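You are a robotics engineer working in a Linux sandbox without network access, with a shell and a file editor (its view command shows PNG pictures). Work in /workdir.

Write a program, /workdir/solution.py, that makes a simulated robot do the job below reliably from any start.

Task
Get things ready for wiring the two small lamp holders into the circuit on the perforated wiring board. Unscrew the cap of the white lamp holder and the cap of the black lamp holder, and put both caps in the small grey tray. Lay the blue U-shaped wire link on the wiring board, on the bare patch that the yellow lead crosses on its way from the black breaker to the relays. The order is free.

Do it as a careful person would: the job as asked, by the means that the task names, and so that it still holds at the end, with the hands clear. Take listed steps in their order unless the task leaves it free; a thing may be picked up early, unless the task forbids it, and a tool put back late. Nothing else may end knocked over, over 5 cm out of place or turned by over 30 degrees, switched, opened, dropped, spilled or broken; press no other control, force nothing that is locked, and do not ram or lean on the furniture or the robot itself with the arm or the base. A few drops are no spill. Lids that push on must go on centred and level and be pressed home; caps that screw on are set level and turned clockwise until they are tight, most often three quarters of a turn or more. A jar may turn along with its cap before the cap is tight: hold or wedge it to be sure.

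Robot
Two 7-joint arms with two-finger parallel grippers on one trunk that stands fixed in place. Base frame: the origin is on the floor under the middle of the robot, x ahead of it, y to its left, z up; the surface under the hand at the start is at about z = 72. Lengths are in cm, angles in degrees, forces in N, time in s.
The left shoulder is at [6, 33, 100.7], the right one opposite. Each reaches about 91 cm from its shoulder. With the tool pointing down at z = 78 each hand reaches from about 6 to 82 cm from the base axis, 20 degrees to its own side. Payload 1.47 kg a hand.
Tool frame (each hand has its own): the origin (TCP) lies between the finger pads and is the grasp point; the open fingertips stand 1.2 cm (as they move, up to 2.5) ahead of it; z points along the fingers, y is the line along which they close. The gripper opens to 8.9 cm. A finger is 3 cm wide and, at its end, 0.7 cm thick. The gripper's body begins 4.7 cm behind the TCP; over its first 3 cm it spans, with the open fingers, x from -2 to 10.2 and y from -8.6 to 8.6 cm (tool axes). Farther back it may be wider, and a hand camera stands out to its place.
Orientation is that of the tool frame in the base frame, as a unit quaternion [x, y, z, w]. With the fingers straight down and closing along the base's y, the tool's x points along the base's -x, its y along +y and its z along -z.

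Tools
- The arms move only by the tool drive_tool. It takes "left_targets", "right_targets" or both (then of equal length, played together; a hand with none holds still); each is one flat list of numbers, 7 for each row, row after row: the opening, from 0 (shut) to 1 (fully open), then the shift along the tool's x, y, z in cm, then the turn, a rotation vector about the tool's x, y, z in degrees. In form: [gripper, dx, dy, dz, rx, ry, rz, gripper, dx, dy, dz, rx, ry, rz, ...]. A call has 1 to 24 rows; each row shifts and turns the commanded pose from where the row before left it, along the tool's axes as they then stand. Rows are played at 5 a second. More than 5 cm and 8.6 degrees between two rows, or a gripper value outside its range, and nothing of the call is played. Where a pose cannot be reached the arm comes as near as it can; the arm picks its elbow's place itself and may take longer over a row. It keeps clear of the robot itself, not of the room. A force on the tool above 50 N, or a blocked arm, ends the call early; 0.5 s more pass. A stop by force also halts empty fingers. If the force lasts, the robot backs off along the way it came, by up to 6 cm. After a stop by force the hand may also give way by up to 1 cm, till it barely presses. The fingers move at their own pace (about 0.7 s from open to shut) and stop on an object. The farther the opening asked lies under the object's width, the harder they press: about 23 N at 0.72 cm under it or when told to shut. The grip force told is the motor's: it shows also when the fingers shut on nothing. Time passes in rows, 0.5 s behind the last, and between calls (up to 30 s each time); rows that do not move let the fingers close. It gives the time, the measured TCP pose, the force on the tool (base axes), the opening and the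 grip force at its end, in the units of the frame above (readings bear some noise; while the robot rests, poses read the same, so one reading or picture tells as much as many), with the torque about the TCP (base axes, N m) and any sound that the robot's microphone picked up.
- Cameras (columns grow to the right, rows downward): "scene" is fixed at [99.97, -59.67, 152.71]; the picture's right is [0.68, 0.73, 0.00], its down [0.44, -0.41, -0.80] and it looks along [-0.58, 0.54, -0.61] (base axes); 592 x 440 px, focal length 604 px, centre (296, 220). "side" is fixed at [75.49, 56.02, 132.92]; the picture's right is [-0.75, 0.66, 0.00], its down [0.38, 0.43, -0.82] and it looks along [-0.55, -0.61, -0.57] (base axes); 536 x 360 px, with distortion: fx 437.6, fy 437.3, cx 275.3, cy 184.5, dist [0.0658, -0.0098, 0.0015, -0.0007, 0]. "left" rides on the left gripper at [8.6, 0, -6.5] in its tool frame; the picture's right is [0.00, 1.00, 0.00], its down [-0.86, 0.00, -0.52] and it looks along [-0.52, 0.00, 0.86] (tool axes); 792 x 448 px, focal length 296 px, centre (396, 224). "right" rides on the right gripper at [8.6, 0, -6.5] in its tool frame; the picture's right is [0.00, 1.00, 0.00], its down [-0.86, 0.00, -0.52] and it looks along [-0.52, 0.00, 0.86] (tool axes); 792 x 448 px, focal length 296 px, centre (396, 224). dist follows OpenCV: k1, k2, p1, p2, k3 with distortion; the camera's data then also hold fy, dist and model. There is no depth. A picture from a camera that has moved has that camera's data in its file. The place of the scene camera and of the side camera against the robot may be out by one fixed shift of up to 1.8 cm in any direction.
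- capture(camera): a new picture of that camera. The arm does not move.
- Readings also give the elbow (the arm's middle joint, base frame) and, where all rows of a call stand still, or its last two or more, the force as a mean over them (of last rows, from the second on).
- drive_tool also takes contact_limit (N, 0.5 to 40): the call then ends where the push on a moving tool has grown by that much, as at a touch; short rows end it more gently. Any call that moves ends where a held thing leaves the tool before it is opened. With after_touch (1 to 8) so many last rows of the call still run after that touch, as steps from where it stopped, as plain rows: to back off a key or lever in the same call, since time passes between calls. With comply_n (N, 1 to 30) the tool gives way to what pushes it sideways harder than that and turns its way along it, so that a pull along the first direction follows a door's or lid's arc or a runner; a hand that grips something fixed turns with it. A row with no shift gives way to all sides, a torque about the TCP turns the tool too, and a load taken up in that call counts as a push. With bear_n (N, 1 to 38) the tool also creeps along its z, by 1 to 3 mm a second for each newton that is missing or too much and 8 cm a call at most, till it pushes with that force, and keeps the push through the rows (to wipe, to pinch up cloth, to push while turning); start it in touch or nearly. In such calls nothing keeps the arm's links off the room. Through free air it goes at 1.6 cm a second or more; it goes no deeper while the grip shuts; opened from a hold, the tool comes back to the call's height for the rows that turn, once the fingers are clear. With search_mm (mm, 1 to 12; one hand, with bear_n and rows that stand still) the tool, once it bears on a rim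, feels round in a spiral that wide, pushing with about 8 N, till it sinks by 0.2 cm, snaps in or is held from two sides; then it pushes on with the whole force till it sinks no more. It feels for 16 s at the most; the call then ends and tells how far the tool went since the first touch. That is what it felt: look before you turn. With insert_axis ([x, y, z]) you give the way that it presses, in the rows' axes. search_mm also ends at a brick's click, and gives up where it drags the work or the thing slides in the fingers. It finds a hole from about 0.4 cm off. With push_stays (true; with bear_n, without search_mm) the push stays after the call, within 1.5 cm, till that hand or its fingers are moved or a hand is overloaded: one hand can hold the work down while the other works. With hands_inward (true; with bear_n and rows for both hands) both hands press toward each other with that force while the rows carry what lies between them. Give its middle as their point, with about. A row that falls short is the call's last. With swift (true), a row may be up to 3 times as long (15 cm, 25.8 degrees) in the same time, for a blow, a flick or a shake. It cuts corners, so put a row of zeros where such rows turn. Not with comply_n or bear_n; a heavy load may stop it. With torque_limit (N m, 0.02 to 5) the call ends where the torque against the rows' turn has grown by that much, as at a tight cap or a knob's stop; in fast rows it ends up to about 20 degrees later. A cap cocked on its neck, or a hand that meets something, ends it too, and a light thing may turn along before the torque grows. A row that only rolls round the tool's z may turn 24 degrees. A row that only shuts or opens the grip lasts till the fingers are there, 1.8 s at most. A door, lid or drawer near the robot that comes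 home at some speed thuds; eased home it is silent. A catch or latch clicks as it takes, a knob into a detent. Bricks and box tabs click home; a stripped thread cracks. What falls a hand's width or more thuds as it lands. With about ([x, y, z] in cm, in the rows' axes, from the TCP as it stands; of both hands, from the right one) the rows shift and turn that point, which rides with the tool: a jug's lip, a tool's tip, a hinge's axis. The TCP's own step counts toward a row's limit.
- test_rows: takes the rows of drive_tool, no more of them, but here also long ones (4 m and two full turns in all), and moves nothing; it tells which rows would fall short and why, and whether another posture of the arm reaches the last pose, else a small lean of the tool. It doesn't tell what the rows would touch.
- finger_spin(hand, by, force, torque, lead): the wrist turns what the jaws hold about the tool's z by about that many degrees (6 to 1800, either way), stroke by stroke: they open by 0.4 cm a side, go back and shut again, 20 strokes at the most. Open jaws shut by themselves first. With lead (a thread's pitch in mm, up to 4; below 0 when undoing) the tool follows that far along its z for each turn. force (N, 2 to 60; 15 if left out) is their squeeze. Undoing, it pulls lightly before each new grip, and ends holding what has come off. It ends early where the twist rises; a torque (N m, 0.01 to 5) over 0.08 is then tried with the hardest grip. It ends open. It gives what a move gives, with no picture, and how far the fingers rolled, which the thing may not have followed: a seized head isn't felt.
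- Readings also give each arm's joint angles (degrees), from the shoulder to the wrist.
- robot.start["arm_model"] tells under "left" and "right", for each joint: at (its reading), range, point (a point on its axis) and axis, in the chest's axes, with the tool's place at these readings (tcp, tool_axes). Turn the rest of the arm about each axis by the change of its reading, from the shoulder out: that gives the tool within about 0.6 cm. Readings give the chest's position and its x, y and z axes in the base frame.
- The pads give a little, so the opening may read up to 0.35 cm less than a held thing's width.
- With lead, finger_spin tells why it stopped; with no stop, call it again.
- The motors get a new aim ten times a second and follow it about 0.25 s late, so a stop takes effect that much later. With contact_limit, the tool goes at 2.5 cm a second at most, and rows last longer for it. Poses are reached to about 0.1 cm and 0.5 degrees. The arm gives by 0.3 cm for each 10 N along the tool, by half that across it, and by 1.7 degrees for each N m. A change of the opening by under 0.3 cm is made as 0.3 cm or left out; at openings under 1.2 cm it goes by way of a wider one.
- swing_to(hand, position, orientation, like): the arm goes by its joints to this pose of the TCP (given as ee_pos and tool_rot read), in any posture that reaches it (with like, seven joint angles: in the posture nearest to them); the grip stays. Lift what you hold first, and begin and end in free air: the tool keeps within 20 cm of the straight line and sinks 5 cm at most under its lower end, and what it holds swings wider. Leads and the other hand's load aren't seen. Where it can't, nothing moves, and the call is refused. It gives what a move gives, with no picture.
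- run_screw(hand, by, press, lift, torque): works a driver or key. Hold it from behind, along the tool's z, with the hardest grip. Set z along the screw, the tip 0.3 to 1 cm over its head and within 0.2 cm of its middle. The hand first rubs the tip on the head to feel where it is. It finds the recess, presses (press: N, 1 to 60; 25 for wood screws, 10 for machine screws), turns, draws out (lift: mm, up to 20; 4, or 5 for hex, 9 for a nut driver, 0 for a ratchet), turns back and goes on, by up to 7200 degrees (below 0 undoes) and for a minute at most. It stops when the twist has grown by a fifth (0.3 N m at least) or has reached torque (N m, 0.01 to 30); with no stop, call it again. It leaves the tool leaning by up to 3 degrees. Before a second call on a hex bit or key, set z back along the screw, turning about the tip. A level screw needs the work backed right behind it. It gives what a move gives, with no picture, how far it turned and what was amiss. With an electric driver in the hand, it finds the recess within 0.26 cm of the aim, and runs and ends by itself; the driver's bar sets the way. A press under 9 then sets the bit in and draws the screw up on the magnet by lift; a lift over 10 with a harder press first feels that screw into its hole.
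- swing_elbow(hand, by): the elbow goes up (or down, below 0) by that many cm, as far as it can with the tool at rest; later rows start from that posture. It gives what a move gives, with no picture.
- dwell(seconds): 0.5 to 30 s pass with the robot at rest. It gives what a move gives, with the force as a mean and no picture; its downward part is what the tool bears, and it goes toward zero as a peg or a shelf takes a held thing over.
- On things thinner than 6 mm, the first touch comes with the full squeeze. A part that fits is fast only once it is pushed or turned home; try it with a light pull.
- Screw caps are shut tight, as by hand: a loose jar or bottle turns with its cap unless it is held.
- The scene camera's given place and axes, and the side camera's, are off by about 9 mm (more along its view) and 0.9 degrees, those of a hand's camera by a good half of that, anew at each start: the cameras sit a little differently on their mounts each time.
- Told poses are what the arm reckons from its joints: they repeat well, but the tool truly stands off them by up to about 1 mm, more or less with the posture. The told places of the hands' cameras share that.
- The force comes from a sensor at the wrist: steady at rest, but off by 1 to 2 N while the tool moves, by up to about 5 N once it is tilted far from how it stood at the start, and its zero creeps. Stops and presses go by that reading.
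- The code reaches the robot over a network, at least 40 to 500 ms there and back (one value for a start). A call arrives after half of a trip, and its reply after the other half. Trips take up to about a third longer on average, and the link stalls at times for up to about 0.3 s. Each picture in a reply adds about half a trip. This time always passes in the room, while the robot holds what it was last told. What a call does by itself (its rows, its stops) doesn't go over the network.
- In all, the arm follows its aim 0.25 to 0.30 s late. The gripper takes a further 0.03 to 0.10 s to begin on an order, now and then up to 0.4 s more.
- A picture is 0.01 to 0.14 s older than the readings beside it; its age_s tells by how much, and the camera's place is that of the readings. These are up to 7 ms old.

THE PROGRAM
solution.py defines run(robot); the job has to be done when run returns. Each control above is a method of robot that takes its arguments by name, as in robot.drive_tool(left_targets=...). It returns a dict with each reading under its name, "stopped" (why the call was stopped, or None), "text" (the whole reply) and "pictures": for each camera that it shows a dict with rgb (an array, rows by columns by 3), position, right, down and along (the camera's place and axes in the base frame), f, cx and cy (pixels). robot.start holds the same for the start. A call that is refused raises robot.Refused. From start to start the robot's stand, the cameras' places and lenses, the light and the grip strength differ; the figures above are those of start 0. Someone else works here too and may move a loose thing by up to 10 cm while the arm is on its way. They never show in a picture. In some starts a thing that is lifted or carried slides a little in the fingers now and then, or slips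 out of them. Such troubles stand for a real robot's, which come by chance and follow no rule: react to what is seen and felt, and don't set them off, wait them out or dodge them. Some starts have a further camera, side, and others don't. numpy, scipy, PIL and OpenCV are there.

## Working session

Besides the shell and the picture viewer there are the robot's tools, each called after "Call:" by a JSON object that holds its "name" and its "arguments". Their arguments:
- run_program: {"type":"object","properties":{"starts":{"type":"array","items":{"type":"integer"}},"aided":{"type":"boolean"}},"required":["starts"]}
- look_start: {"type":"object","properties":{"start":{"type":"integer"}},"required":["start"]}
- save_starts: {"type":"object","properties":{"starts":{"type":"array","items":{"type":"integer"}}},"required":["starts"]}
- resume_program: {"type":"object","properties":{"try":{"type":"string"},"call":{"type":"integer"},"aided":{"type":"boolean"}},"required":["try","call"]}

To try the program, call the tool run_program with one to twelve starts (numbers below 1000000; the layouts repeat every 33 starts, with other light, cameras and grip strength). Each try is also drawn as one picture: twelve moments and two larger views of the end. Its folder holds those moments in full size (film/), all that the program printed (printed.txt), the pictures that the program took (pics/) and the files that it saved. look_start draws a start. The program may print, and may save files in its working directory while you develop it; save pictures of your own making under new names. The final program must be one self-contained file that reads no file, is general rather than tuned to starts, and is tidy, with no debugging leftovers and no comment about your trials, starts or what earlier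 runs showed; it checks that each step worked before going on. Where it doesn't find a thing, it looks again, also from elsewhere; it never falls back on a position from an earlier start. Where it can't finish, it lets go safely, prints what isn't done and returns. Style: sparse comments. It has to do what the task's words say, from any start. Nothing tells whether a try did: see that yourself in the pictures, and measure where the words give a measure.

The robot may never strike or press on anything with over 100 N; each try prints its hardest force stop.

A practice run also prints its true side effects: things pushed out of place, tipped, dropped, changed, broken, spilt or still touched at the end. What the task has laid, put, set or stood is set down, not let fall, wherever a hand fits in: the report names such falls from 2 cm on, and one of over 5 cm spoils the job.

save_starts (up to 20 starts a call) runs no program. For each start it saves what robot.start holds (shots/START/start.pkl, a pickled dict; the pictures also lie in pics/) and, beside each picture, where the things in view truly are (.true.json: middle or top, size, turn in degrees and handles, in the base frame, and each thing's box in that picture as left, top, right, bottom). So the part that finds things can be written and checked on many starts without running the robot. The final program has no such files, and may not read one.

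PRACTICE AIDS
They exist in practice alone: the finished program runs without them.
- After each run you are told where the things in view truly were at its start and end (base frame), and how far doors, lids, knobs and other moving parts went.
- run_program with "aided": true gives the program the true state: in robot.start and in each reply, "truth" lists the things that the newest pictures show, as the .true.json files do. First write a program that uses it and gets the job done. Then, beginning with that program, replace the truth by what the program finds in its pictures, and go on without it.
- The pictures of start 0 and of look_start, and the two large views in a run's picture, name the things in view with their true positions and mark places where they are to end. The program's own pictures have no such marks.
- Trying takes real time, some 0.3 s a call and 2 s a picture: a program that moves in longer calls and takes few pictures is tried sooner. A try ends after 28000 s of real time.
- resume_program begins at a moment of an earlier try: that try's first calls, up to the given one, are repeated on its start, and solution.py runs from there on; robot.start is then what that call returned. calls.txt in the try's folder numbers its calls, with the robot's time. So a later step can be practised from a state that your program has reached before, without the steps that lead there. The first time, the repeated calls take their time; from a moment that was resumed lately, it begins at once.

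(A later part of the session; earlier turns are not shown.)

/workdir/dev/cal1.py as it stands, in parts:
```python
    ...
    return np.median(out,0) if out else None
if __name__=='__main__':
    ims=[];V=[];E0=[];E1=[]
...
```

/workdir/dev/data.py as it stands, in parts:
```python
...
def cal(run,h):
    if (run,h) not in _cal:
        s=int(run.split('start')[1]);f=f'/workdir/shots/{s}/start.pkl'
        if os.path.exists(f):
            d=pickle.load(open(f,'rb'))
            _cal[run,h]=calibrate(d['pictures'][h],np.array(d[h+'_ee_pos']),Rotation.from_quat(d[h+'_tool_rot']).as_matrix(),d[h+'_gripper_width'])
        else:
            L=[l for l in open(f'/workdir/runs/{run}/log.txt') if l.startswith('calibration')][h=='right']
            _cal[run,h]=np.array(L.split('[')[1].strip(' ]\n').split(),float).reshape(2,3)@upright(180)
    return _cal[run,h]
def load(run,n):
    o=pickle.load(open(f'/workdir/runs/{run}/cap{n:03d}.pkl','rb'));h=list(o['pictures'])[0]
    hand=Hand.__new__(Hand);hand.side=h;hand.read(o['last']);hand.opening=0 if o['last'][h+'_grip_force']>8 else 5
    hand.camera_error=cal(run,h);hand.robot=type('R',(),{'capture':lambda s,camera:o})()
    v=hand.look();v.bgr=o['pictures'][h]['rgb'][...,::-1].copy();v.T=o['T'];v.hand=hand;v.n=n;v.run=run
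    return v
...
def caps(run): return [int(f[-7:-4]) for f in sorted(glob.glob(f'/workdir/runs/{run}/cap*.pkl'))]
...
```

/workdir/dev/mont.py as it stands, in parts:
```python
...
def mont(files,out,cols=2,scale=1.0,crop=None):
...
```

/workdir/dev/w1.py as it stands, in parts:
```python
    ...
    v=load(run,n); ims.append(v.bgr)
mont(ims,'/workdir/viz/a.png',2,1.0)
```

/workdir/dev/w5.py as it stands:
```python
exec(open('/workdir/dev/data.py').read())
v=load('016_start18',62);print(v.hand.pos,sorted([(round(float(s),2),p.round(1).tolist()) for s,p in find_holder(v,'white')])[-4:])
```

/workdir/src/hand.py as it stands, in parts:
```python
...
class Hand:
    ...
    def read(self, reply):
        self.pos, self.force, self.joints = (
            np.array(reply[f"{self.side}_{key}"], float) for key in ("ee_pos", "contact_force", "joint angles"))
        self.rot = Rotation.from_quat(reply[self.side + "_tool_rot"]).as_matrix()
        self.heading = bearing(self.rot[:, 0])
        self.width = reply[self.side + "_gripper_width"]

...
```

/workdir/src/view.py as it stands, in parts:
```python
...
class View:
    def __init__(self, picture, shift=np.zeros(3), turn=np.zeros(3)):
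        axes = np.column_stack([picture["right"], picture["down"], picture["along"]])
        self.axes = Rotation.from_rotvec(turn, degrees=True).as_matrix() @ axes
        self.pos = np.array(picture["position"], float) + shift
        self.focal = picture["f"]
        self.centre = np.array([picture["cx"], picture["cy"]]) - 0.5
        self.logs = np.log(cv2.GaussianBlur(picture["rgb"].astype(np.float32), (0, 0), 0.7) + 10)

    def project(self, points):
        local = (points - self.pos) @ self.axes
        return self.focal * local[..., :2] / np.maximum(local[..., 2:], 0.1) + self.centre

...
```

Call:
{"name": "run_program", "arguments": {"starts": [1,2,3,4,5,6], "aided": true}}

```text
start 1: the program ran to its end; ended at 2473 s after 1385 calls; force stops 0; side effects: holder white/cap tipped; picture: runs/018_start1/film.png
truly, at the start (base frame, cm): blue wire link middle [32.3, -2.0, 72.1], turned 0.0 degrees; free corner of the practice board top [46.5, -25.0, 73.6], turned -90.0 degrees; white lamp holder middle [40.0, 20.0, 73.7], turned -90.0 degrees; black lamp holder middle [45.0, -5.0, 73.7], turned -90.0 degrees; first relay dial cover middle [49.3, -30.3, 81.4], turned to -0.0 degrees (shut 0.0, open 110.0); first relay current dial middle [49.5, -30.4, 81.1], turned to 0.0 degrees (shut 0.0, open 126.0); first relay test button middle [49.5, -31.7, 81.4], slid to -0.0 (shut 0.0, open 0.2); feed lead relay end middle [47.0, -30.0, 79.6], turned -3.0 degrees; first relay reset button middle [48.9, -32.9, 81.2], slid to -0.0 (shut 0.0, open 0.2); yellow feed lead middle [42.0, -23.7, 77.0]; breaker lever middle [38.1, -24.4, 76.9], turned to -22.0 degrees (shut -22.0, open 22.0); second relay dial cover middle [49.1, -35.0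, 81.4], turned to -0.0 degrees (shut 0.0, open 110.0); second relay current dial middle [49.2, -35.1, 81.1], turned to 63.0 degrees (shut 0.0, open 126.0); second relay test button middle [49.3, -36.4, 81.4], slid to -0.0 (shut 0.0, open 0.2); white holder cap middle [40.0, 20.0, 76.8], turned -90.0 degrees; second relay reset button middle [48.6, -37.6, 81.2], slid to -0.0 (shut 0.0, open 0.2)
truly, at the end (base frame, cm): blue wire link middle [48.4, -24.3, 73.7], turned 89.0 degrees; free corner of the practice board top [46.5, -25.0, 73.6], turned -90.0 degrees; white lamp holder middle [40.0, 20.0, 73.7], turned -86.0 degrees; black lamp holder middle [45.8, -5.7, 73.7], turned 11.0 degrees; second relay dial cover middle [49.1, -35.0, 81.4], turned to -0.0 degrees (shut 0.0, open 110.0); green rocker switch middle [38.1, -33.7, 75.4], turned to -8.0 degrees (shut -8.0, open 8.0); first relay dial cover middle [49.3, -30.3, 81.4], turned to -0.0 degrees (shut 0.0, open 110.0); breaker lever middle [38.1, -24.4, 76.9], turned to -22.0 degrees (shut -22.0, open 22.0); red switch lead end middle [37.4, -28.4, 74.5], turned 91.0 degrees; red switch lead middle [39.3, -30.9, 74.2]; yellow feed lead middle [42.0, -23.7, 77.0]; wiring practice board middle [44.0, -32.0, 76.6], turned -90.0 degrees; black lamp cord middle [34.6, 55.1, 73.8]; white charging cable middle [50.1, 29.9, 74.9]; white charger middle [54.0, 41.9, 77.1], turned -77.0 degrees; black plug middle [52.1, 50.1, 75.9], turned -77.0 degrees
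truly, parts that move: first relay dial cover turns from 0 (shut) to 110 (open) degrees: -0 at the start, -0 to -0 on the way, -0 at the end; first relay current dial turns from 0 (shut) to 126 (open) degrees: 0 at the start, 0 to 0 on the way, 0 at the end; first relay test button slides from 0 (shut) to 2 (open) mm: -0 at the start, -0 to -0 on the way, -0 at the end; first relay reset button slides from 0 (shut) to 2 (open) mm: -0 at the start, -0 to -0 on the way, -0 at the end; breaker lever turns from -22 (shut) to 22 (open) degrees: -22 at the start, -22 to -22 on the way, -22 at the end; second relay dial cover turns from 0 (shut) to 110 (open) degrees: -0 at the start, -0 to -0 on the way, -0 at the end; second relay current dial turns from 0 (shut) to 126 (open) degrees: 63 at the start, 63 to 63 on the way, 63 at the end; second relay test button slides from 0 (shut) to 2 (open) mm: -0 at the start, -0 to -0 on the way, -0 at the end
PLAN {'black': 0, 'white': 0, 'link': 8}
MOVED call 37 blue wire link [38.6, -6.8, 75.0]->[39.2, -6.3, 72.1] yaw 34.0->35.0 tilt 0 L [30.1, 38.03, 102.95] R [38.34, -6.85, 77.46]
DROPPED link at [38.34 -6.85 77.46] -> {'name': 'blue wire link', 'centre': [39.2, -6.3, 72.1], 'size': [3.3, 1.6, 0.3], 'yaw': 35.0, 'tilt': 0, 'foot_top_z': [72.0, 72.3]}
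Setback: harness drop
MOVED call 172 black holder cap [45.2, -4.9, 78.2]->[45.2, -4.5, 76.8] yaw -148.0->-147.0 tilt 0 L [30.01, 38.05, 103.1] R [44.89, -4.97, 79.63]
DROPPED black at [44.93 -4.89 79.92] -> {'name': 'black holder cap', 'centre': [45.3, -4.5, 76.9], 'size': [3.5, 3.3, 2.7], 'yaw': -147.0, 'tilt': 4, 'foot_top_z': [75.4, 78.4]}
Setback: harness drop
Setback: the black holder came up with its cap
MOVED call 535 white holder cap [39.9, 19.9, 78.1]->[40.0, 19.9, 77.1] yaw -172.0->-169.0 tilt 0 L [39.86, 19.84, 79.62] R [30.02, -37.98, 102.95]
DROPPED white at [40.11 19.8  80.11] -> {'name': 'white holder cap', 'centre': [40.2, 19.9, 77.1], 'size': [3.5, 3.3, 2.7], 'yaw': -171.0, 'tilt': 0, 'foot_top_z': [75.8, 78.5]}
Setback: harness drop
MOVED call 691 white holder cap [39.0, 16.0, 78.4]->[39.6, 10.9, 73.7] yaw 80.0->19.0 tilt 122 L [39.9, 8.46, 79.97] R [30.02, -38.04, 103.07]
Setback: stopped in row 11 (left hand): the held thing left the tool; the commanded pose is now the measured one
Setback: the white holder is not in sight
Setback: the white holder is not in sight
Setback: the white holder is not in sight
Setback: the white holder is not in sight
Setback: the white holder is not in sight
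Setback: the white holder is not in sight
Setback: the white holder is not in sight
Setback: the white holder is not in sight
Not done: the white cap in the tray

start 2: the program ran to its end; ended at 2671 s after 1639 calls; force stops 0; side effects: holder white/cap tipped; holder black/cap tipped; picture: runs/018_start2/film.png
truly, at the start (base frame, cm): blue wire link middle [32.3, 3.0, 72.1], turned 0.0 degrees; free corner of the practice board top [46.5, -20.0, 73.6], turned -90.0 degrees; white lamp holder middle [40.0, 25.0, 73.7], turned -90.0 degrees; black lamp holder middle [45.0, 0.0, 73.7], turned -90.0 degrees; first relay dial cover middle [49.3, -25.3, 81.4], turned to -0.0 degrees (shut 0.0, open 110.0); first relay current dial middle [49.5, -25.4, 81.1], turned to 0.0 degrees (shut 0.0, open 126.0); first relay test button middle [49.5, -26.7, 81.4], slid to -0.0 (shut 0.0, open 0.2); first relay reset button middle [48.9, -27.9, 81.2], slid to -0.0 (shut 0.0, open 0.2); feed lead relay end middle [47.0, -25.0, 79.6], turned -3.0 degrees; second relay dial cover middle [49.1, -30.0, 81.4], turned to -0.0 degrees (shut 0.0, open 110.0); second relay current dial middle [49.2, -30.1, 81.1], turned to 63.0 degrees (shut 0.0, open 126.0); second relay test button middle [49.3, -31.4, 81.4], slid to -0.0 (shut 0.0, open 0.2); second relay reset button middle [48.6, -32.6, 81.2], slid to -0.0 (shut 0.0, open 0.2); yellow feed lead middle [42.0, -18.7, 77.0]; breaker lever middle [38.1, -19.4, 76.9], turned to -22.0 degrees (shut -22.0, open 22.0); white holder cap middle [40.0, 25.0, 76.8], turned -90.0 degrees
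truly, at the end (base frame, cm): blue wire link middle [48.8, -20.2, 73.7], turned 90.0 degrees; free corner of the practice board top [46.5, -20.0, 73.6], turned -90.0 degrees; white lamp holder middle [39.9, 25.1, 73.7], turned -90.0 degrees; black lamp holder middle [45.0, -0.4, 73.7], turned -81.0 degrees; second relay dial cover middle [49.1, -30.0, 81.4], turned to -0.0 degrees (shut 0.0, open 110.0); green rocker switch middle [38.1, -28.7, 75.4], turned to -8.0 degrees (shut -8.0, open 8.0); first relay dial cover middle [49.3, -25.3, 81.4], turned to -0.0 degrees (shut 0.0, open 110.0); red switch lead middle [39.3, -25.9, 74.2]; red switch lead end middle [37.4, -23.4, 74.5], turned 91.0 degrees; breaker lever middle [38.1, -19.4, 76.9], turned to -22.0 degrees (shut -22.0, open 22.0); wiring practice board middle [44.0, -27.0, 76.6], turned -90.0 degrees; yellow feed lead middle [42.0, -18.7, 77.0]; white charging cable middle [50.1, 34.9, 74.9]; white holder cap middle [38.2, 20.9, 73.7], turned -155.0 degrees; white charger middle [54.0, 46.9, 77.1], turned -77.0 degrees; black lamp cord middle [34.6, 60.1, 73.8]
truly, parts that move: first relay dial cover turns from 0 (shut) to 110 (open) degrees: -0 at the start, -0 to -0 on the way, -0 at the end; first relay current dial turns from 0 (shut) to 126 (open) degrees: 0 at the start, 0 to 0 on the way, 0 at the end; first relay test button slides from 0 (shut) to 2 (open) mm: -0 at the start, -0 to -0 on the way, -0 at the end; first relay reset button slides from 0 (shut) to 2 (open) mm: -0 at the start, -0 to -0 on the way, -0 at the end; second relay dial cover turns from 0 (shut) to 110 (open) degrees: -0 at the start, -0 to -0 on the way, -0 at the end; second relay current dial turns from 0 (shut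) to 126 (open) degrees: 63 at the start, 63 to 63 on the way, 63 at the end; second relay test button slides from 0 (shut) to 2 (open) mm: -0 at the start, -0 to -0 on the way, -0 at the end; second relay reset button slides from 0 (shut) to 2 (open) mm: -0 at the start, -0 to -0 on the way, -0 at the end
PLAN {'black': 2, 'white': 2, 'link': 18}
MOVED call 35 blue wire link [32.3, 3.0, 75.1]->[42.1, -2.3, 72.1] yaw 0.0->51.0 tilt 0 L [29.94, 38.04, 102.96] R [42.28, -5.17, 77.48]
Setback: stopped in row 8 (right hand): the held thing left the tool; the commanded pose is now the measured one
Setback: the blue link is no longer where it was
Setback: the blue link is no longer where it was
Setback: the blue link is no longer where it was
Setback: the blue link is no longer where it was
MOVED call 172 black holder cap [44.1, 1.9, 78.1]->[44.0, 2.8, 76.5] yaw 148.0->153.0 tilt 21 L [44.06, 1.85, 79.58] R [30.03, -38.01, 103.01]
DROPPED black at [44.08  1.83 79.66] -> {'name': 'black holder cap', 'centre': [44.1, 2.2, 76.7], 'size': [3.5, 3.3, 2.7], 'yaw': 152.0, 'tilt': 11, 'foot_top_z': [74.9, 78.4]}
Setback: harness drop
MOVED call 176 black holder cap [44.0, 2.4, 76.4]->[41.5, 1.2, 73.5] yaw 154.0->115.0 tilt 138 L [44.12, 1.89, 87.98] R [30.04, -38.0, 103.0]
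Setback: the black cap is no longer where it was
Setback: the black cap is no longer where it was
Setback: the black cap is no longer where it was
Setback: the black cap is no longer where it was
MOVED call 350 white holder cap [39.5, 23.0, 78.1]->[38.3, 21.0, 73.7] yaw -169.0->-155.0 tilt 90 L [39.55, 23.07, 79.64] R [30.01, -38.02, 102.94]
DROPPED white at [39.55 23.07 79.64] -> {'name': 'white holder cap', 'centre': [38.2, 20.9, 73.7], 'size': [3.5, 3.3, 2.7], 'yaw': -155.0, 'tilt': 90, 'foot_top_z': [71.5, 75.8]}
Setback: harness drop
Setback: the white holder is not in sight
Setback: the white holder is not in sight
Setback: the white holder is not in sight
Setback: the white holder is not in sight
MOVED call 711 blue wire link [48.7, -9.4, 75.1]->[45.6, -12.1, 72.1] yaw 95.0->70.0 tilt 1 L [29.99, 37.98, 102.93] R [48.74, -14.29, 77.47]
Setback: stopped in row 2 (right hand): the held thing left the tool; the commanded pose is now the measured one
Setback: the black holder is not in sight
Setback: the black holder is not in sight
Setback: the black holder is not in sight
Setback: the black holder is not in sight
Setback: the black holder is not in sight
Setback: the white holder is not in sight
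Setback: the white holder is not in sight
Setback: the white holder is not in sight
Setback: the white holder is not in sight
Setback: the white holder is not in sight
Not done: the black cap in the tray; the white cap in the tray

start 3: the program ran to its end; ended at 1791 s after 1202 calls; force stops 0; side effects: holder white/cap tipped; holder black/cap tipped; picture: runs/018_start3/film.png
truly, at the start (base frame, cm): blue wire link middle [32.3, 8.0, 72.1], turned 0.0 degrees; free corner of the practice board top [46.5, -15.0, 73.6], turned -90.0 degrees; white lamp holder middle [40.0, 30.0, 73.7], turned -90.0 degrees; black lamp holder middle [45.0, 5.0, 73.7], turned -90.0 degrees; white holder cap middle [40.0, 30.0, 76.8], turned -90.0 degrees; first relay dial cover middle [49.3, -20.3, 81.4], turned to -0.0 degrees (shut 0.0, open 110.0); first relay current dial middle [49.5, -20.4, 81.1], turned to 0.0 degrees (shut 0.0, open 126.0); first relay test button middle [49.5, -21.7, 81.4], slid to -0.0 (shut 0.0, open 0.2); feed lead relay end middle [47.0, -20.0, 79.6], turned -3.0 degrees; breaker lever middle [38.1, -14.4, 76.9], turned to -22.0 degrees (shut -22.0, open 22.0); first relay reset button middle [48.9, -22.9, 81.2], slid to -0.0 (shut 0.0, open 0.2); yellow feed lead middle [42.0, -13.7, 77.0]; narrow black wire link middle [38.0, 20.2, 72.5], turned 33.0 degrees; narrow yellow wire link middle [43.1, 20.0, 72.5], turned 56.0 degrees; grey link tray middle [38.0, 18.0, 73.1], turned 0.0 degrees; second relay dial cover middle [49.1, -25.0, 81.4], turned to -0.0 degrees (shut 0.0, open 110.0)
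truly, at the end (base frame, cm): blue wire link middle [48.5, -14.4, 73.7], turned -93.0 degrees; free corner of the practice board top [46.5, -15.0, 73.6], turned -90.0 degrees; white lamp holder middle [40.2, 30.0, 73.7], turned -87.0 degrees; black lamp holder middle [45.0, 5.0, 73.7], turned -87.0 degrees; second relay reset button middle [48.6, -27.6, 81.2], slid to -0.0 (shut 0.0, open 0.2); second relay test button middle [49.3, -26.4, 81.4], slid to -0.0 (shut 0.0, open 0.2); second relay dial cover middle [49.1, -25.0, 81.4], turned to -0.0 degrees (shut 0.0, open 110.0); second relay current dial middle [49.2, -25.1, 81.1], turned to 63.0 degrees (shut 0.0, open 126.0); green rocker switch middle [38.1, -23.7, 75.4], turned to -8.0 degrees (shut -8.0, open 8.0); first relay reset button middle [48.9, -22.9, 81.2], slid to -0.0 (shut 0.0, open 0.2); first relay test button middle [49.5, -21.7, 81.4], slid to -0.0 (shut 0.0, open 0.2); feed lead relay end middle [47.0, -20.0, 79.6], turned -3.0 degrees; first relay dial cover middle [49.3, -20.3, 81.4], turned to -0.0 degrees (shut 0.0, open 110.0); first relay current dial middle [49.5, -20.4, 81.1], turned to 0.0 degrees (shut 0.0, open 126.0); white charging cable middle [50.1, 39.9, 74.9]; red switch lead middle [39.3, -20.9, 74.2]
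truly, parts that move: first relay dial cover turns from 0 (shut) to 110 (open) degrees: -0 at the start, -0 to -0 on the way, -0 at the end; first relay current dial turns from 0 (shut) to 126 (open) degrees: 0 at the start, 0 to 0 on the way, 0 at the end; first relay test button slides from 0 (shut) to 2 (open) mm: -0 at the start, -0 to -0 on the way, -0 at the end; breaker lever turns from -22 (shut) to 22 (open) degrees: -22 at the start, -22 to -22 on the way, -22 at the end; first relay reset button slides from 0 (shut) to 2 (open) mm: -0 at the start, -0 to -0 on the way, -0 at the end; second relay dial cover turns from 0 (shut) to 110 (open) degrees: -0 at the start, -0 to -0 on the way, -0 at the end; second relay reset button slides from 0 (shut) to 2 (open) mm: -0 at the start, -0 to -0 on the way, -0 at the end; second relay test button slides from 0 (shut) to 2 (open) mm: -0 at the start, -0 to -0 on the way, -0 at the end
PLAN {'black': 3.9, 'white': 3.9, 'link': 24}
MOVED call 31 blue wire link [32.3, 7.9, 75.0]->[35.4, 7.9, 72.1] yaw 0.0->-1.0 tilt 0 L [30.04, 38.0, 102.98] R [35.9, 4.89, 77.45]
Setback: stopped in row 4 (right hand): the held thing left the tool; the commanded pose is now the measured one
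MOVED call 53 blue wire link [35.4, 7.7, 75.0]->[38.9, 1.3, 72.1] yaw 0.0->147.0 tilt 180 L [30.05, 37.99, 103.03] R [43.43, -0.5, 77.4]
Setback: stopped in row 9 (right hand): the held thing left the tool; the commanded pose is now the measured one
MOVED call 169 black holder cap [43.3, 8.2, 78.2]->[48.4, 9.1, 73.5] yaw 61.0->150.0 tilt 139 L [43.21, 8.3, 79.68] R [30.03, -38.02, 103.01]
DROPPED black at [43.21  8.3  79.68] -> {'name': 'black holder cap', 'centre': [48.4, 9.1, 73.4], 'size': [3.5, 3.3, 2.7], 'yaw': 150.0, 'tilt': 138, 'foot_top_z': [71.3, 75.6]}
Setback: harness drop
Setback: the black cap is no longer where it was
Setback: the black cap is no longer where it was
Setback: the black cap is no longer where it was
Setback: the black cap is no longer where it was
MOVED call 345 white holder cap [39.5, 26.2, 78.2]->[45.7, 26.1, 73.7] yaw -137.0->-56.0 tilt 90 L [39.48, 26.1, 79.61] R [30.01, -37.99, 102.97]
DROPPED white at [39.48 26.1  79.61] -> {'name': 'white holder cap', 'centre': [45.8, 26.1, 73.7], 'size': [3.5, 3.3, 2.7], 'yaw': -56.0, 'tilt': 90, 'foot_top_z': [71.3, 76.0]}
Setback: harness drop
Setback: the white holder is not in sight
Setback: the white holder is not in sight
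Setback: the white holder is not in sight
Setback: the white holder is not in sight
Setback: the black cap is no longer where it was
Setback: the black cap is no longer where it was
Setback: the black cap is no longer where it was
Setback: the black cap is no longer where it was
Setback: the black cap is no longer where it was
Setback: the white holder is not in sight
Setback: the white holder is not in sight
Setback: the white holder is not in sight
Setback: the white holder is not in sight
Setback: the white holder is not in sight
Not done: the black cap in the tray; the white cap in the tray

start 4: the program ran to its end; ended at 3188 s after 1780 calls; force stops 0; side effects: holder white/cap tipped; holder black/cap tipped; picture: runs/018_start4/film.png
truly, at the start (base frame, cm): blue wire link middle [32.3, -2.0, 72.1], turned 0.0 degrees; free corner of the practice board top [46.5, -25.0, 73.6], turned -90.0 degrees; white lamp holder middle [40.0, 20.0, 73.7], turned -90.0 degrees; black lamp holder middle [45.0, -5.0, 73.7], turned -90.0 degrees; first relay dial cover middle [49.3, -30.3, 81.4], turned to -0.0 degrees (shut 0.0, open 110.0); first relay current dial middle [49.5, -30.3, 81.1], turned to 0.0 degrees (shut 0.0, open 126.0); first relay test button middle [49.5, -31.7, 81.4], slid to -0.0 (shut 0.0, open 0.2); first relay reset button middle [48.9, -32.9, 81.2], slid to -0.0 (shut 0.0, open 0.2); feed lead relay end middle [47.0, -30.0, 79.6], turned -3.0 degrees; second relay dial cover middle [49.1, -35.0, 81.4], turned to -0.0 degrees (shut 0.0, open 110.0); second relay current dial middle [49.2, -35.1, 81.1], turned to 63.0 degrees (shut 0.0, open 126.0); second relay test button middle [49.3, -36.4, 81.4], slid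 to -0.0 (shut 0.0, open 0.2); yellow feed lead middle [42.0, -23.6, 77.0]; second relay reset button middle [48.7, -37.6, 81.2], slid to -0.0 (shut 0.0, open 0.2); first relay first lower screw middle [45.9, -29.9, 76.2], turned to 0.0 degrees (shut 0.0, open 540.0); breaker lever middle [38.1, -24.4, 76.9], turned to -22.0 degrees (shut -22.0, open 22.0)
truly, at the end (base frame, cm): blue wire link middle [48.6, -24.2, 73.7], turned 89.0 degrees; free corner of the practice board top [46.5, -25.0, 73.6], turned -90.0 degrees; white lamp holder middle [39.9, 20.2, 73.7], turned -90.0 degrees; black lamp holder middle [45.0, -5.0, 73.7], turned -80.0 degrees; second relay dial cover middle [49.1, -35.0, 81.4], turned to -0.0 degrees (shut 0.0, open 110.0); green rocker switch middle [38.1, -33.7, 75.4], turned to -8.0 degrees (shut -8.0, open 8.0); first relay dial cover middle [49.3, -30.3, 81.4], turned to -0.0 degrees (shut 0.0, open 110.0); breaker lever middle [38.1, -24.4, 76.9], turned to -22.0 degrees (shut -22.0, open 22.0); breaker front load screw middle [37.4, -27.6, 75.1], turned to 0.0 degrees (shut 0.0, open 540.0); red switch lead end middle [37.4, -28.4, 74.5], turned 92.0 degrees; breaker rear load screw middle [38.9, -27.6, 75.1], turned to 0.0 degrees (shut 0.0, open 540.0); red switch lead middle [39.3, -30.9, 74.2]; yellow feed lead middle [42.0, -23.6, 77.0]; wiring practice board middle [44.0, -32.0, 76.6], turned -90.0 degrees; black lamp cord middle [34.6, 55.1, 73.8]; feed lead breaker end middle [37.2, -21.0, 74.5], turned -88.0 degrees
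truly, parts that move: first relay dial cover turns from 0 (shut) to 110 (open) degrees: -0 at the start, -0 to -0 on the way, -0 at the end; first relay current dial turns from 0 (shut) to 126 (open) degrees: 0 at the start, 0 to 0 on the way, 0 at the end; first relay test button slides from 0 (shut) to 2 (open) mm: -0 at the start, -0 to -0 on the way, -0 at the end; first relay reset button slides from 0 (shut) to 2 (open) mm: -0 at the start, -0 to -0 on the way, -0 at the end; second relay dial cover turns from 0 (shut) to 110 (open) degrees: -0 at the start, -0 to -0 on the way, -0 at the end; second relay current dial turns from 0 (shut) to 126 (open) degrees: 63 at the start, 63 to 63 on the way, 63 at the end; second relay test button slides from 0 (shut) to 2 (open) mm: -0 at the start, -0 to -0 on the way, -0 at the end; second relay reset button slides from 0 (shut) to 2 (open) mm: -0 at the start, -0 to -0 on the way, -0 at the end
PLAN {'black': 7, 'white': 6, 'link': 27}
MOVED call 39 blue wire link [48.6, -20.5, 75.1]->[48.7, -20.5, 73.7] yaw 90.0->90.0 tilt 0 L [30.07, 37.99, 102.92] R [48.69, -20.77, 77.51]
DROPPED link at [ 48.69 -20.78  77.51] -> {'name': 'blue wire link', 'centre': [48.7, -20.5, 73.7], 'size': [3.3, 1.6, 0.3], 'yaw': 90.0, 'tilt': 0, 'foot_top_z': [73.6, 73.9]}
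Setback: harness drop
MOVED call 171 black holder cap [42.4, 1.5, 78.2]->[44.6, 0.0, 73.7] yaw -8.0->-81.0 tilt 90 L [30.01, 37.97, 102.96] R [42.43, 1.48, 79.67]
DROPPED black at [42.43  1.48 79.67] -> {'name': 'black holder cap', 'centre': [44.6, 0.0, 73.7], 'size': [3.5, 3.3, 2.7], 'yaw': -81.0, 'tilt': 90, 'foot_top_z': [71.3, 76.0]}
Setback: harness drop
Setback: the black holder is not in sight
Setback: the black holder is not in sight
Setback: the black cap is no longer where it was
Setback: the black holder is not in sight
MOVED call 578 white holder cap [39.7, 14.0, 78.1]->[39.3, 16.8, 73.3] yaw 175.0->-163.0 tilt 122 L [39.61, 14.0, 79.58] R [29.97, -37.98, 103.07]
DROPPED white at [39.61 14.   79.58] -> {'name': 'white holder cap', 'centre': [39.3, 16.8, 73.3], 'size': [3.5, 3.3, 2.7], 'yaw': -163.0, 'tilt': 122, 'foot_top_z': [71.1, 75.4]}
Setback: harness drop
Setback: the white holder is not in sight
Setback: the white holder is not in sight
Setback: the white holder is not in sight
Setback: the white holder is not in sight
Setback: the black holder is not in sight
Setback: the black holder is not in sight
Setback: the black holder is not in sight
Setback: the black holder is not in sight
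Setback: the black holder is not in sight
Setback: the white holder is not in sight
Setback: the white holder is not in sight
Setback: the white holder is not in sight
Setback: the white holder is not in sight
Setback: the white holder is not in sight
Not done: the black cap in the tray; the white cap in the tray

start 5: the program ran to its end; ended at 457 s after 303 calls; force stops 0; side effects: holder black/cap tipped; orange link was pushed out of place; picture: runs/018_start5/film.png
truly, at the start (base frame, cm): blue wire link middle [32.3, 3.0, 72.1], turned 0.0 degrees; free corner of the practice board top [46.5, -20.0, 73.6], turned -90.0 degrees; white lamp holder middle [40.0, 25.0, 73.7], turned -90.0 degrees; black lamp holder middle [45.0, 0.0, 73.7], turned -90.0 degrees; first relay dial cover middle [49.3, -25.3, 81.4], turned to -0.0 degrees (shut 0.0, open 110.0); first relay current dial middle [49.5, -25.4, 81.1], turned to 0.0 degrees (shut 0.0, open 126.0); first relay test button middle [49.5, -26.7, 81.4], slid to -0.0 (shut 0.0, open 0.2); first relay reset button middle [48.9, -27.9, 81.2], slid to -0.0 (shut 0.0, open 0.2); feed lead relay end middle [47.0, -25.0, 79.6], turned -3.0 degrees; second relay dial cover middle [49.1, -30.0, 81.4], turned to -0.0 degrees (shut 0.0, open 110.0); second relay current dial middle [49.2, -30.1, 81.1], turned to 63.0 degrees (shut 0.0, open 126.0); second relay test button middle [49.3, -31.4, 81.4], slid to -0.0 (shut 0.0, open 0.2); yellow feed lead middle [42.0, -18.7, 77.0]; second relay reset button middle [48.6, -32.6, 81.2], slid to -0.0 (shut 0.0, open 0.2); breaker lever middle [38.1, -19.4, 76.9], turned to -22.0 degrees (shut -22.0, open 22.0); white holder cap middle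 [40.0, 25.0, 76.8], turned -90.0 degrees
truly, at the end (base frame, cm): blue wire link middle [48.8, -19.3, 73.7], turned 90.0 degrees; free corner of the practice board top [46.5, -20.0, 73.6], turned -90.0 degrees; white lamp holder middle [40.0, 24.9, 73.7], turned -90.0 degrees; black lamp holder middle [45.0, 0.2, 73.7], turned -79.0 degrees; second relay reset button middle [48.6, -32.6, 81.2], slid to -0.0 (shut 0.0, open 0.2); second relay test button middle [49.3, -31.4, 81.4], slid to -0.0 (shut 0.0, open 0.2); second relay dial cover middle [49.1, -30.0, 81.4], turned to -0.0 degrees (shut 0.0, open 110.0); green rocker switch middle [38.1, -28.7, 75.4], turned to -8.0 degrees (shut -8.0, open 8.0); first relay reset button middle [48.9, -27.9, 81.2], slid to -0.0 (shut 0.0, open 0.2); first relay test button middle [49.5, -26.7, 81.4], slid to -0.0 (shut 0.0, open 0.2); first relay dial cover middle [49.3, -25.3, 81.4], turned to -0.0 degrees (shut 0.0, open 110.0); first relay current dial middle [49.5, -25.4, 81.1], turned to 0.0 degrees (shut 0.0, open 126.0); red switch lead middle [39.3, -25.9, 74.2]; red switch lead end middle [37.4, -23.4, 74.5], turned 91.0 degrees; breaker lever middle [38.1, -19.4, 76.9], turned to -22.0 degrees (shut -22.0, open 22.0); wiring practice board middle [44.0, -27.0, 76.6], turned -90.0 degrees
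truly, parts that move: first relay dial cover turns from 0 (shut) to 110 (open) degrees: -0 at the start, -0 to -0 on the way, -0 at the end; first relay current dial turns from 0 (shut) to 126 (open) degrees: 0 at the start, 0 to 0 on the way, 0 at the end; first relay test button slides from 0 (shut) to 2 (open) mm: -0 at the start, -0 to -0 on the way, -0 at the end; first relay reset button slides from 0 (shut) to 2 (open) mm: -0 at the start, -0 to -0 on the way, -0 at the end; second relay dial cover turns from 0 (shut) to 110 (open) degrees: -0 at the start, -0 to -0 on the way, -0 at the end; second relay current dial turns from 0 (shut) to 126 (open) degrees: 63 at the start, 63 to 63 on the way, 63 at the end; second relay test button slides from 0 (shut) to 2 (open) mm: -0 at the start, -0 to -0 on the way, -0 at the end; second relay reset button slides from 0 (shut) to 2 (open) mm: -0 at the start, -0 to -0 on the way, -0 at the end
PLAN {'black': 11, 'white': 10}
MOVED call 146 black holder cap [41.6, 10.3, 77.8]->[42.0, 10.3, 73.8] yaw 127.0->34.0 tilt 138 L [41.45, 10.38, 79.7] R [29.98, -37.92, 103.08]
MOVED call 146 wide orange wire link [43.9, 9.9, 72.5]->[43.0, 8.5, 72.5] yaw 125.0->12.0 tilt 0 L [41.45, 10.38, 79.7] R [29.98, -37.92, 103.08]
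DROPPED black at [41.45 10.38 79.7 ] -> {'name': 'black holder cap', 'centre': [42.0, 10.3, 73.8], 'size': [3.5, 3.3, 2.7], 'yaw': 34.0, 'tilt': 138, 'foot_top_z': [71.2, 76.4]}
Setback: harness drop
MOVED call 261 white holder cap [40.3, 15.0, 78.3]->[41.4, 15.5, 73.9] yaw 137.0->118.0 tilt 6 L [40.4, 15.14, 79.87] R [29.96, -38.0, 102.96]
DROPPED white at [40.4  15.15 79.87] -> {'name': 'white holder cap', 'centre': [41.4, 15.5, 73.9], 'size': [3.5, 3.3, 2.7], 'yaw': 118.0, 'tilt': 6, 'foot_top_z': [72.3, 75.5]}
Setback: harness drop
Done.

start 6: the program ran to its end; ended at 595 s after 371 calls; force stops 0; side effects: none; picture: runs/018_start6/film.png
truly, at the start (base frame, cm): blue wire link middle [32.3, 8.0, 72.1], turned 0.0 degrees; free corner of the practice board top [46.5, -15.0, 73.6], turned -90.0 degrees; white lamp holder middle [40.0, 30.0, 73.7], turned -90.0 degrees; black lamp holder middle [45.0, 5.0, 73.7], turned -90.0 degrees; first relay dial cover middle [49.3, -20.3, 81.4], turned to -0.0 degrees (shut 0.0, open 110.0); first relay current dial middle [49.5, -20.4, 81.1], turned to 0.0 degrees (shut 0.0, open 126.0); first relay test button middle [49.5, -21.7, 81.4], slid to -0.0 (shut 0.0, open 0.2); first relay reset button middle [48.9, -22.9, 81.2], slid to -0.0 (shut 0.0, open 0.2); feed lead relay end middle [47.0, -20.0, 79.6], turned -3.0 degrees; second relay dial cover middle [49.1, -25.0, 81.4], turned to -0.0 degrees (shut 0.0, open 110.0); second relay current dial middle [49.2, -25.1, 81.1], turned to 63.0 degrees (shut 0.0, open 126.0); second relay test button middle [49.3, -26.4, 81.4], slid to -0.0 (shut 0.0, open 0.2); second relay reset button middle [48.6, -27.6, 81.2], slid to -0.0 (shut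 0.0, open 0.2); yellow feed lead middle [42.0, -13.7, 77.0]; breaker lever middle [38.1, -14.4, 76.9], turned to -22.0 degrees (shut -22.0, open 22.0); white holder cap middle [40.0, 30.0, 76.8], turned -90.0 degrees
truly, at the end (base frame, cm): blue wire link middle [48.6, -14.3, 73.7], turned 90.0 degrees; free corner of the practice board top [46.5, -15.0, 73.6], turned -90.0 degrees; white lamp holder middle [39.8, 29.7, 73.7], turned 131.0 degrees; black lamp holder middle [44.9, 5.2, 73.7], turned -18.0 degrees; second relay reset button middle [48.6, -27.6, 81.2], slid to -0.0 (shut 0.0, open 0.2); second relay test button middle [49.3, -26.4, 81.4], slid to -0.0 (shut 0.0, open 0.2); second relay dial cover middle [49.1, -25.0, 81.4], turned to -0.0 degrees (shut 0.0, open 110.0); second relay current dial middle [49.2, -25.1, 81.1], turned to 63.0 degrees (shut 0.0, open 126.0); green rocker switch middle [38.1, -23.7, 75.4], turned to -8.0 degrees (shut -8.0, open 8.0); first relay reset button middle [48.9, -22.9, 81.2], slid to -0.0 (shut 0.0, open 0.2); first relay test button middle [49.5, -21.7, 81.4], slid to -0.0 (shut 0.0, open 0.2); first relay dial cover middle [49.3, -20.3, 81.4], turned to -0.0 degrees (shut 0.0, open 110.0); first relay current dial middle [49.5, -20.4, 81.1], turned to 0.0 degrees (shut 0.0, open 126.0); white charging cable middle [50.1, 39.9, 74.9]; red switch lead middle [39.3, -20.9, 74.2]; red switch lead end middle [37.4, -18.4, 74.5], turned 91.0 degrees
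truly, parts that move: first relay dial cover turns from 0 (shut) to 110 (open) degrees: -0 at the start, -0 to -0 on the way, -0 at the end; first relay current dial turns from 0 (shut) to 126 (open) degrees: 0 at the start, 0 to 0 on the way, 0 at the end; first relay test button slides from 0 (shut) to 2 (open) mm: -0 at the start, -0 to -0 on the way, -0 at the end; first relay reset button slides from 0 (shut) to 2 (open) mm: -0 at the start, -0 to -0 on the way, -0 at the end; second relay dial cover turns from 0 (shut) to 110 (open) degrees: -0 at the start, -0 to -0 on the way, -0 at the end; second relay current dial turns from 0 (shut) to 126 (open) degrees: 63 at the start, 63 to 63 on the way, 63 at the end; second relay test button slides from 0 (shut) to 2 (open) mm: -0 at the start, -0 to -0 on the way, -0 at the end; second relay reset button slides from 0 (shut) to 2 (open) mm: -0 at the start, -0 to -0 on the way, -0 at the end
PLAN {'black': 'skip', 'white': 'skip'}
SKIPPED black
Setback: the black holder came up with its cap
SKIPPED white
Setback: the white holder came up with its cap
Done.
```

```bash
cd /workdir && cat > dev/w6.py <<'E'
exec(open('/workdir/dev/data.py').read())
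def crop(v,c,half=3.6,size=300):
    p=v.project(np.array(c,float));r=half*v.focal/np.linalg.norm(v.pos-c)
    M=np.array([[size/(2*r),0,size/2-p[0]*size/(2*r)],[0,size/(2*r),size/2-p[1]*size/(2*r)]])
    return cv2.warpAffine(v.bgr,M,(size,size),flags=cv2.INTER_CUBIC)
if __name__=='__main__':
  ims=[]
  for run,col in [('018_start1','white'),('018_start2','white'),('018_start3','white'),('018_start4','white'),('018_start2','black'),('018_start3','black'),('018_start4','black'),('018_start5','black')]:
    best=[]
    for n in caps(run):
        o=pickle.load(open(f'runs/{run}/cap{n:03d}.pkl','rb'));t=o['T'].get(col+' holder cap')
        if t and t['tilt']>60:
            p=list(o['pictures'].values())[0];d=np.array(t['centre'])-p['position']
            if d@p['along']/np.linalg.norm(d)>0.75: best.append((round(np.linalg.norm(d)),n))
    best=sorted({d:n for d,n in best}.items())
    for d,n in (best[0],best[min(1,len(best)-1)]):
        v=load(run,n);t=v.T[col+' holder cap'];im=crop(v,t['centre'])
        cv2.putText(im,f"{run[4:]} #{n} d{d} y{t['yaw']:.0f} t{t['tilt']} h{v.hand.heading:.0f}",(2,14),0,0.48,(0,255,255),1);ims.append(im)
  mont(ims,'viz/a.png',4,1.0)
E
python3 dev/w6.py
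```

```text
Traceback (most recent call last):
  File "/workdir/dev/w6.py", line 11, in <module>
    o=pickle.load(open(f'runs/{run}/cap{n:03d}.pkl','rb'));t=o['T'].get(col+' holder cap')
                  ~~~~^^^^^^^^^^^^^^^^^^^^^^^^^^^^^^^^^^^
FileNotFoundError: [Errno 2] No such file or directory: 'runs/018_start1/cap003.pkl'
```

View /workdir/viz/a.png

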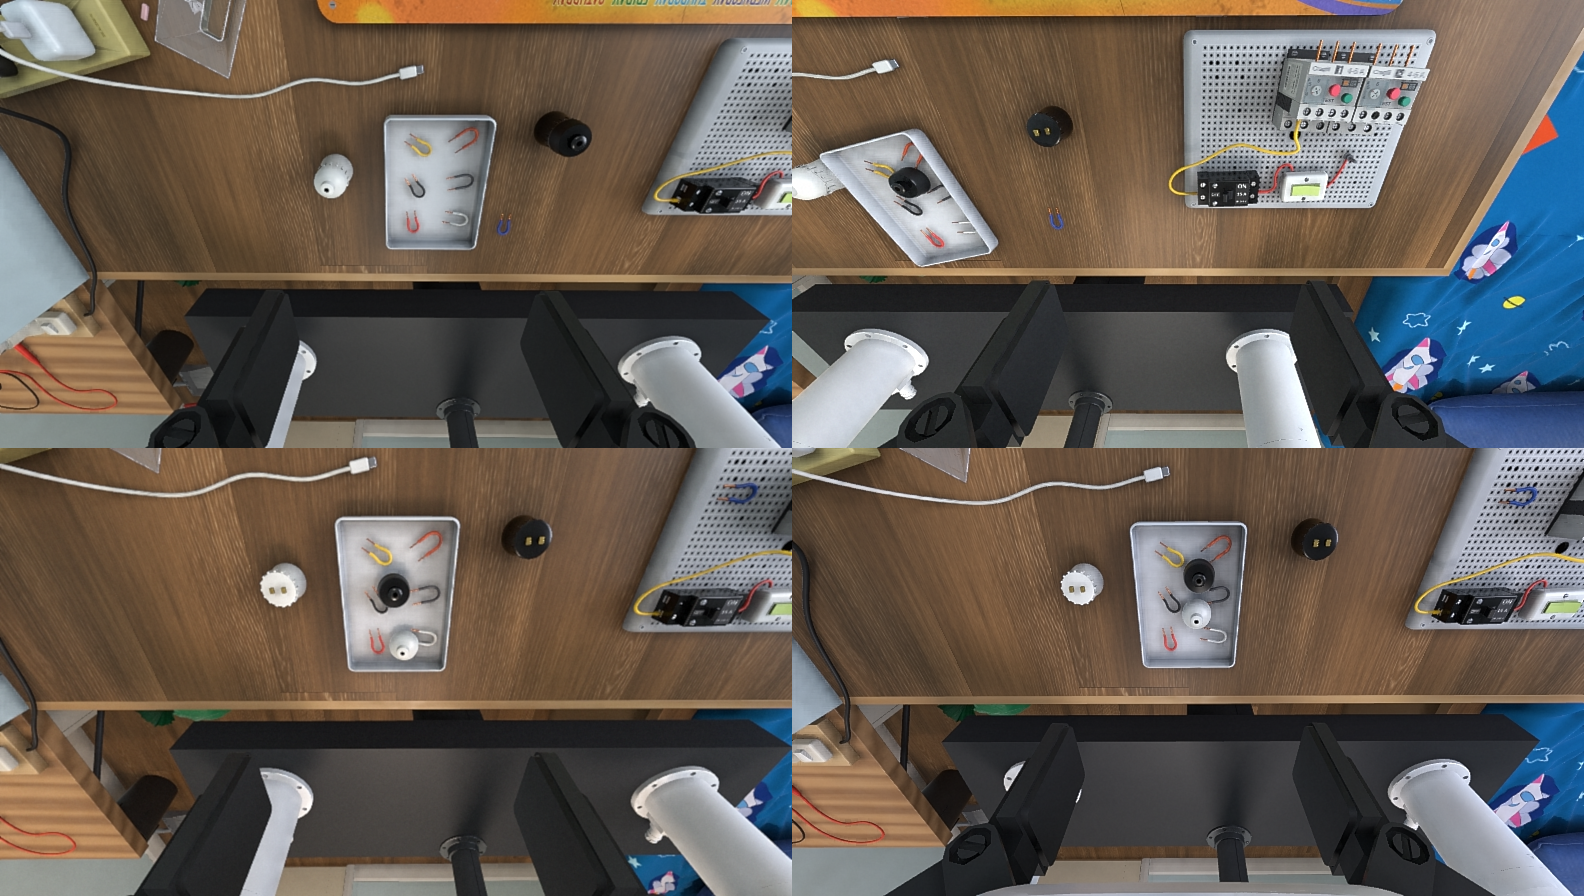

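```bash
cd /workdir && sed -i "s|def caps(run): .*|def caps(run): return sorted(int(os.path.basename(f)[3:-4]) for f in glob.glob(f'/workdir/runs/{run}/cap*.pkl'))|" dev/data.py && python3 dev/w6.py && echo ok; du -sh runs; df -h /workdir | tail -1
```

```text
ok
4.0G	runs
/dev/vda        252G  5.6G   76G   7% /
```

View /workdir/viz/a.png

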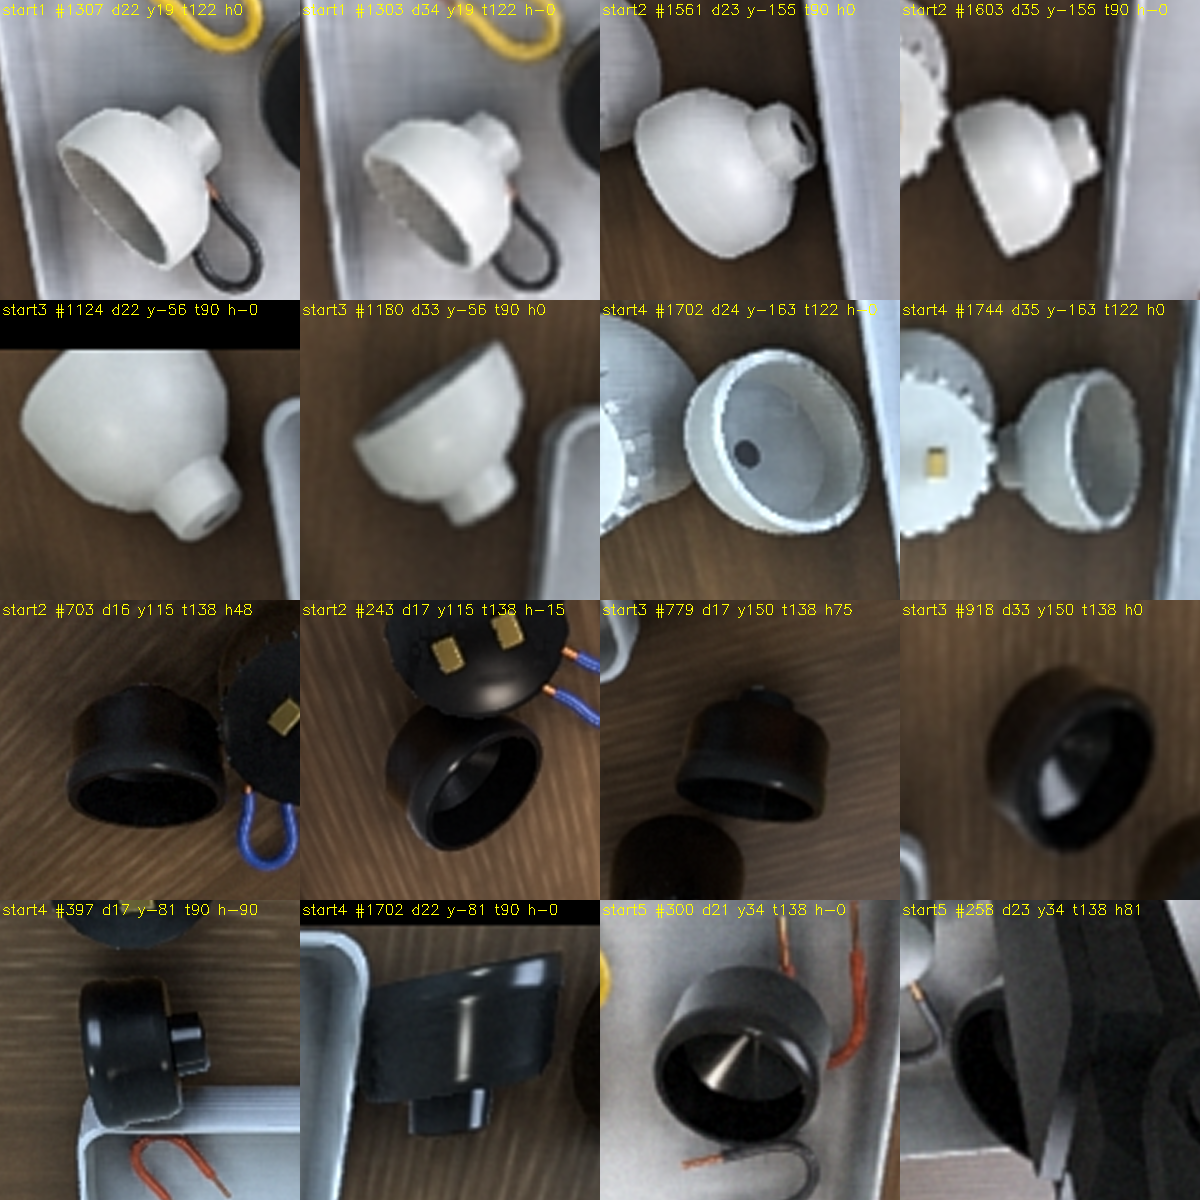

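```bash
cd /workdir && grep -v SIGHT runs/018_start1/log.txt | awk '$1>=683 && $1<=692' | sed -e 's/j7 [-0-9.]*//' | cut -c1-170; echo; python3 - <<'E'
import glob,re,ast
for d in sorted(glob.glob('/workdir/runs/01[78]_start*')):
    prev=None;out=[]
    for l in open(d+'/log.txt'):
        m=re.match(r'\s+(\d+) (\w+) (\[.*?\]) hd (\S+) w (\S+) .*?([bw])c (\[.*?\]) y\S+ t(\d+)',l)
        if m and 2.5<float(m[5])<3.7:
            h=eval(m[3]);c=eval(m[7]);off=round(h[2]-c[2],1)
            if off>1.75 and h[2]>79 or off>1.9: out.append((int(m[1]),m[6],off,float(m[5]),int(m[8])))
    print(d[14:],[o for o in out if o[2]>1.95 or o[3]<3.28][:8])
E
grep -c "held thing left" runs/01[0-8]_start*/printed.txt | grep -v ':0' | tr '\n' ' '; ls -d runs/01[0-8]_start* | wc -l
```

```text
   683 left [40.05, 20.24, 80.18] hd 81 w 1.4 F [-0.3, 0.8, 0.4] Tz -0.01  wh [40.0, 20.0, 73.7] y-86.0 t0 wc [40.1, 20.0, 77.2] y79.0 t0
   684 left [40.04, 20.24, 80.18] hd 81 w 4.96 F [-0.1, 1.2, -0.1] Tz -0.01  wh [40.0, 20.0, 73.7] y-86.0 t0 wc [40.0, 20.0, 77.1] y79.0 t0
   685 left [39.81, 19.84, 78.63] hd 81 w 4.96 F [0.1, 0.5, -0.2] Tz 0.0  wh [40.0, 20.0, 73.7] y-86.0 t0 wc [40.0, 20.0, 77.1] y79.0 t0
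   686 left [39.82, 19.85, 78.66] hd 81 w 3.36 F [-0.1, 0.6, -0.4] Tz -0.01  wh [39.9, 20.0, 73.8] y-86.0 t1 wc [39.8, 19.9, 77.2] y83.0 t2
   687 left [39.88, 19.88, 79.63] hd 81 w 3.36 F [0.0, 0.2, -0.6] Tz -0.01  wh [40.0, 20.0, 73.7] y-86.0 t0 wc [39.9, 19.9, 78.2] y83.0 t2
   688 left [39.0, 15.88, 79.65] hd 79 w 3.36 F [0.3, 0.5, -0.1] Tz -0.01  wc [39.0, 15.9, 78.2] y80.0 t2
   690 left [38.99, 15.88, 79.83] hd 79 w 3.36 F [0.1, 0.6, 0.1] Tz -0.01  wc [39.0, 16.0, 78.4] y80.0 t2
   691 left [39.9, 8.46, 79.97] hd 7 w 0.0 F [0.1, 0.4, -0.2] Tz -0.01  bc [41.0, 6.9, 73.7] y0.0 t0 wc [39.6, 10.9, 73.7] y19.0 t122
   692 left [39.91, 8.5, 79.95] hd 7 w 1.0 F [0.2, 0.5, -0.3] Tz -0.01  bc [41.0, 6.9, 73.7] y0.0 t0 wc [39.6, 10.9, 73.7] y19.0 t122

017_start13 [(237, 'b', 6.1, 3.33, 0), (239, 'b', 6.2, 3.33, 0)]
017_start14 [(227, 'b', 6.2, 3.36, 3), (229, 'b', 6.2, 3.36, 3)]
017_start17 [(234, 'b', 6.2, 3.34, 0), (236, 'b', 6.2, 3.34, 0)]
017_start21 [(239, 'b', 6.2, 3.53, 0), (241, 'b', 6.2, 3.53, 0)]
017_start22 []
017_start23 [(219, 'b', 6.1, 3.36, 0), (221, 'b', 6.1, 3.36, 0)]
018_start1 [(175, 'b', 3.1, 3.36, 0)]
018_start2 [(175, 'b', 3.3, 3.36, 23)]
018_start3 []
018_start4 []
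018_start5 []
018_start6 [(326, 'b', 6.1, 3.36, 3), (328, 'b', 6.1, 3.36, 3)]
runs/015_start12/printed.txt:1 runs/015_start17/printed.txt:1 runs/018_start1/printed.txt:1 runs/018_start2/printed.txt:2 runs/018_start3/printed.txt:2 41
```

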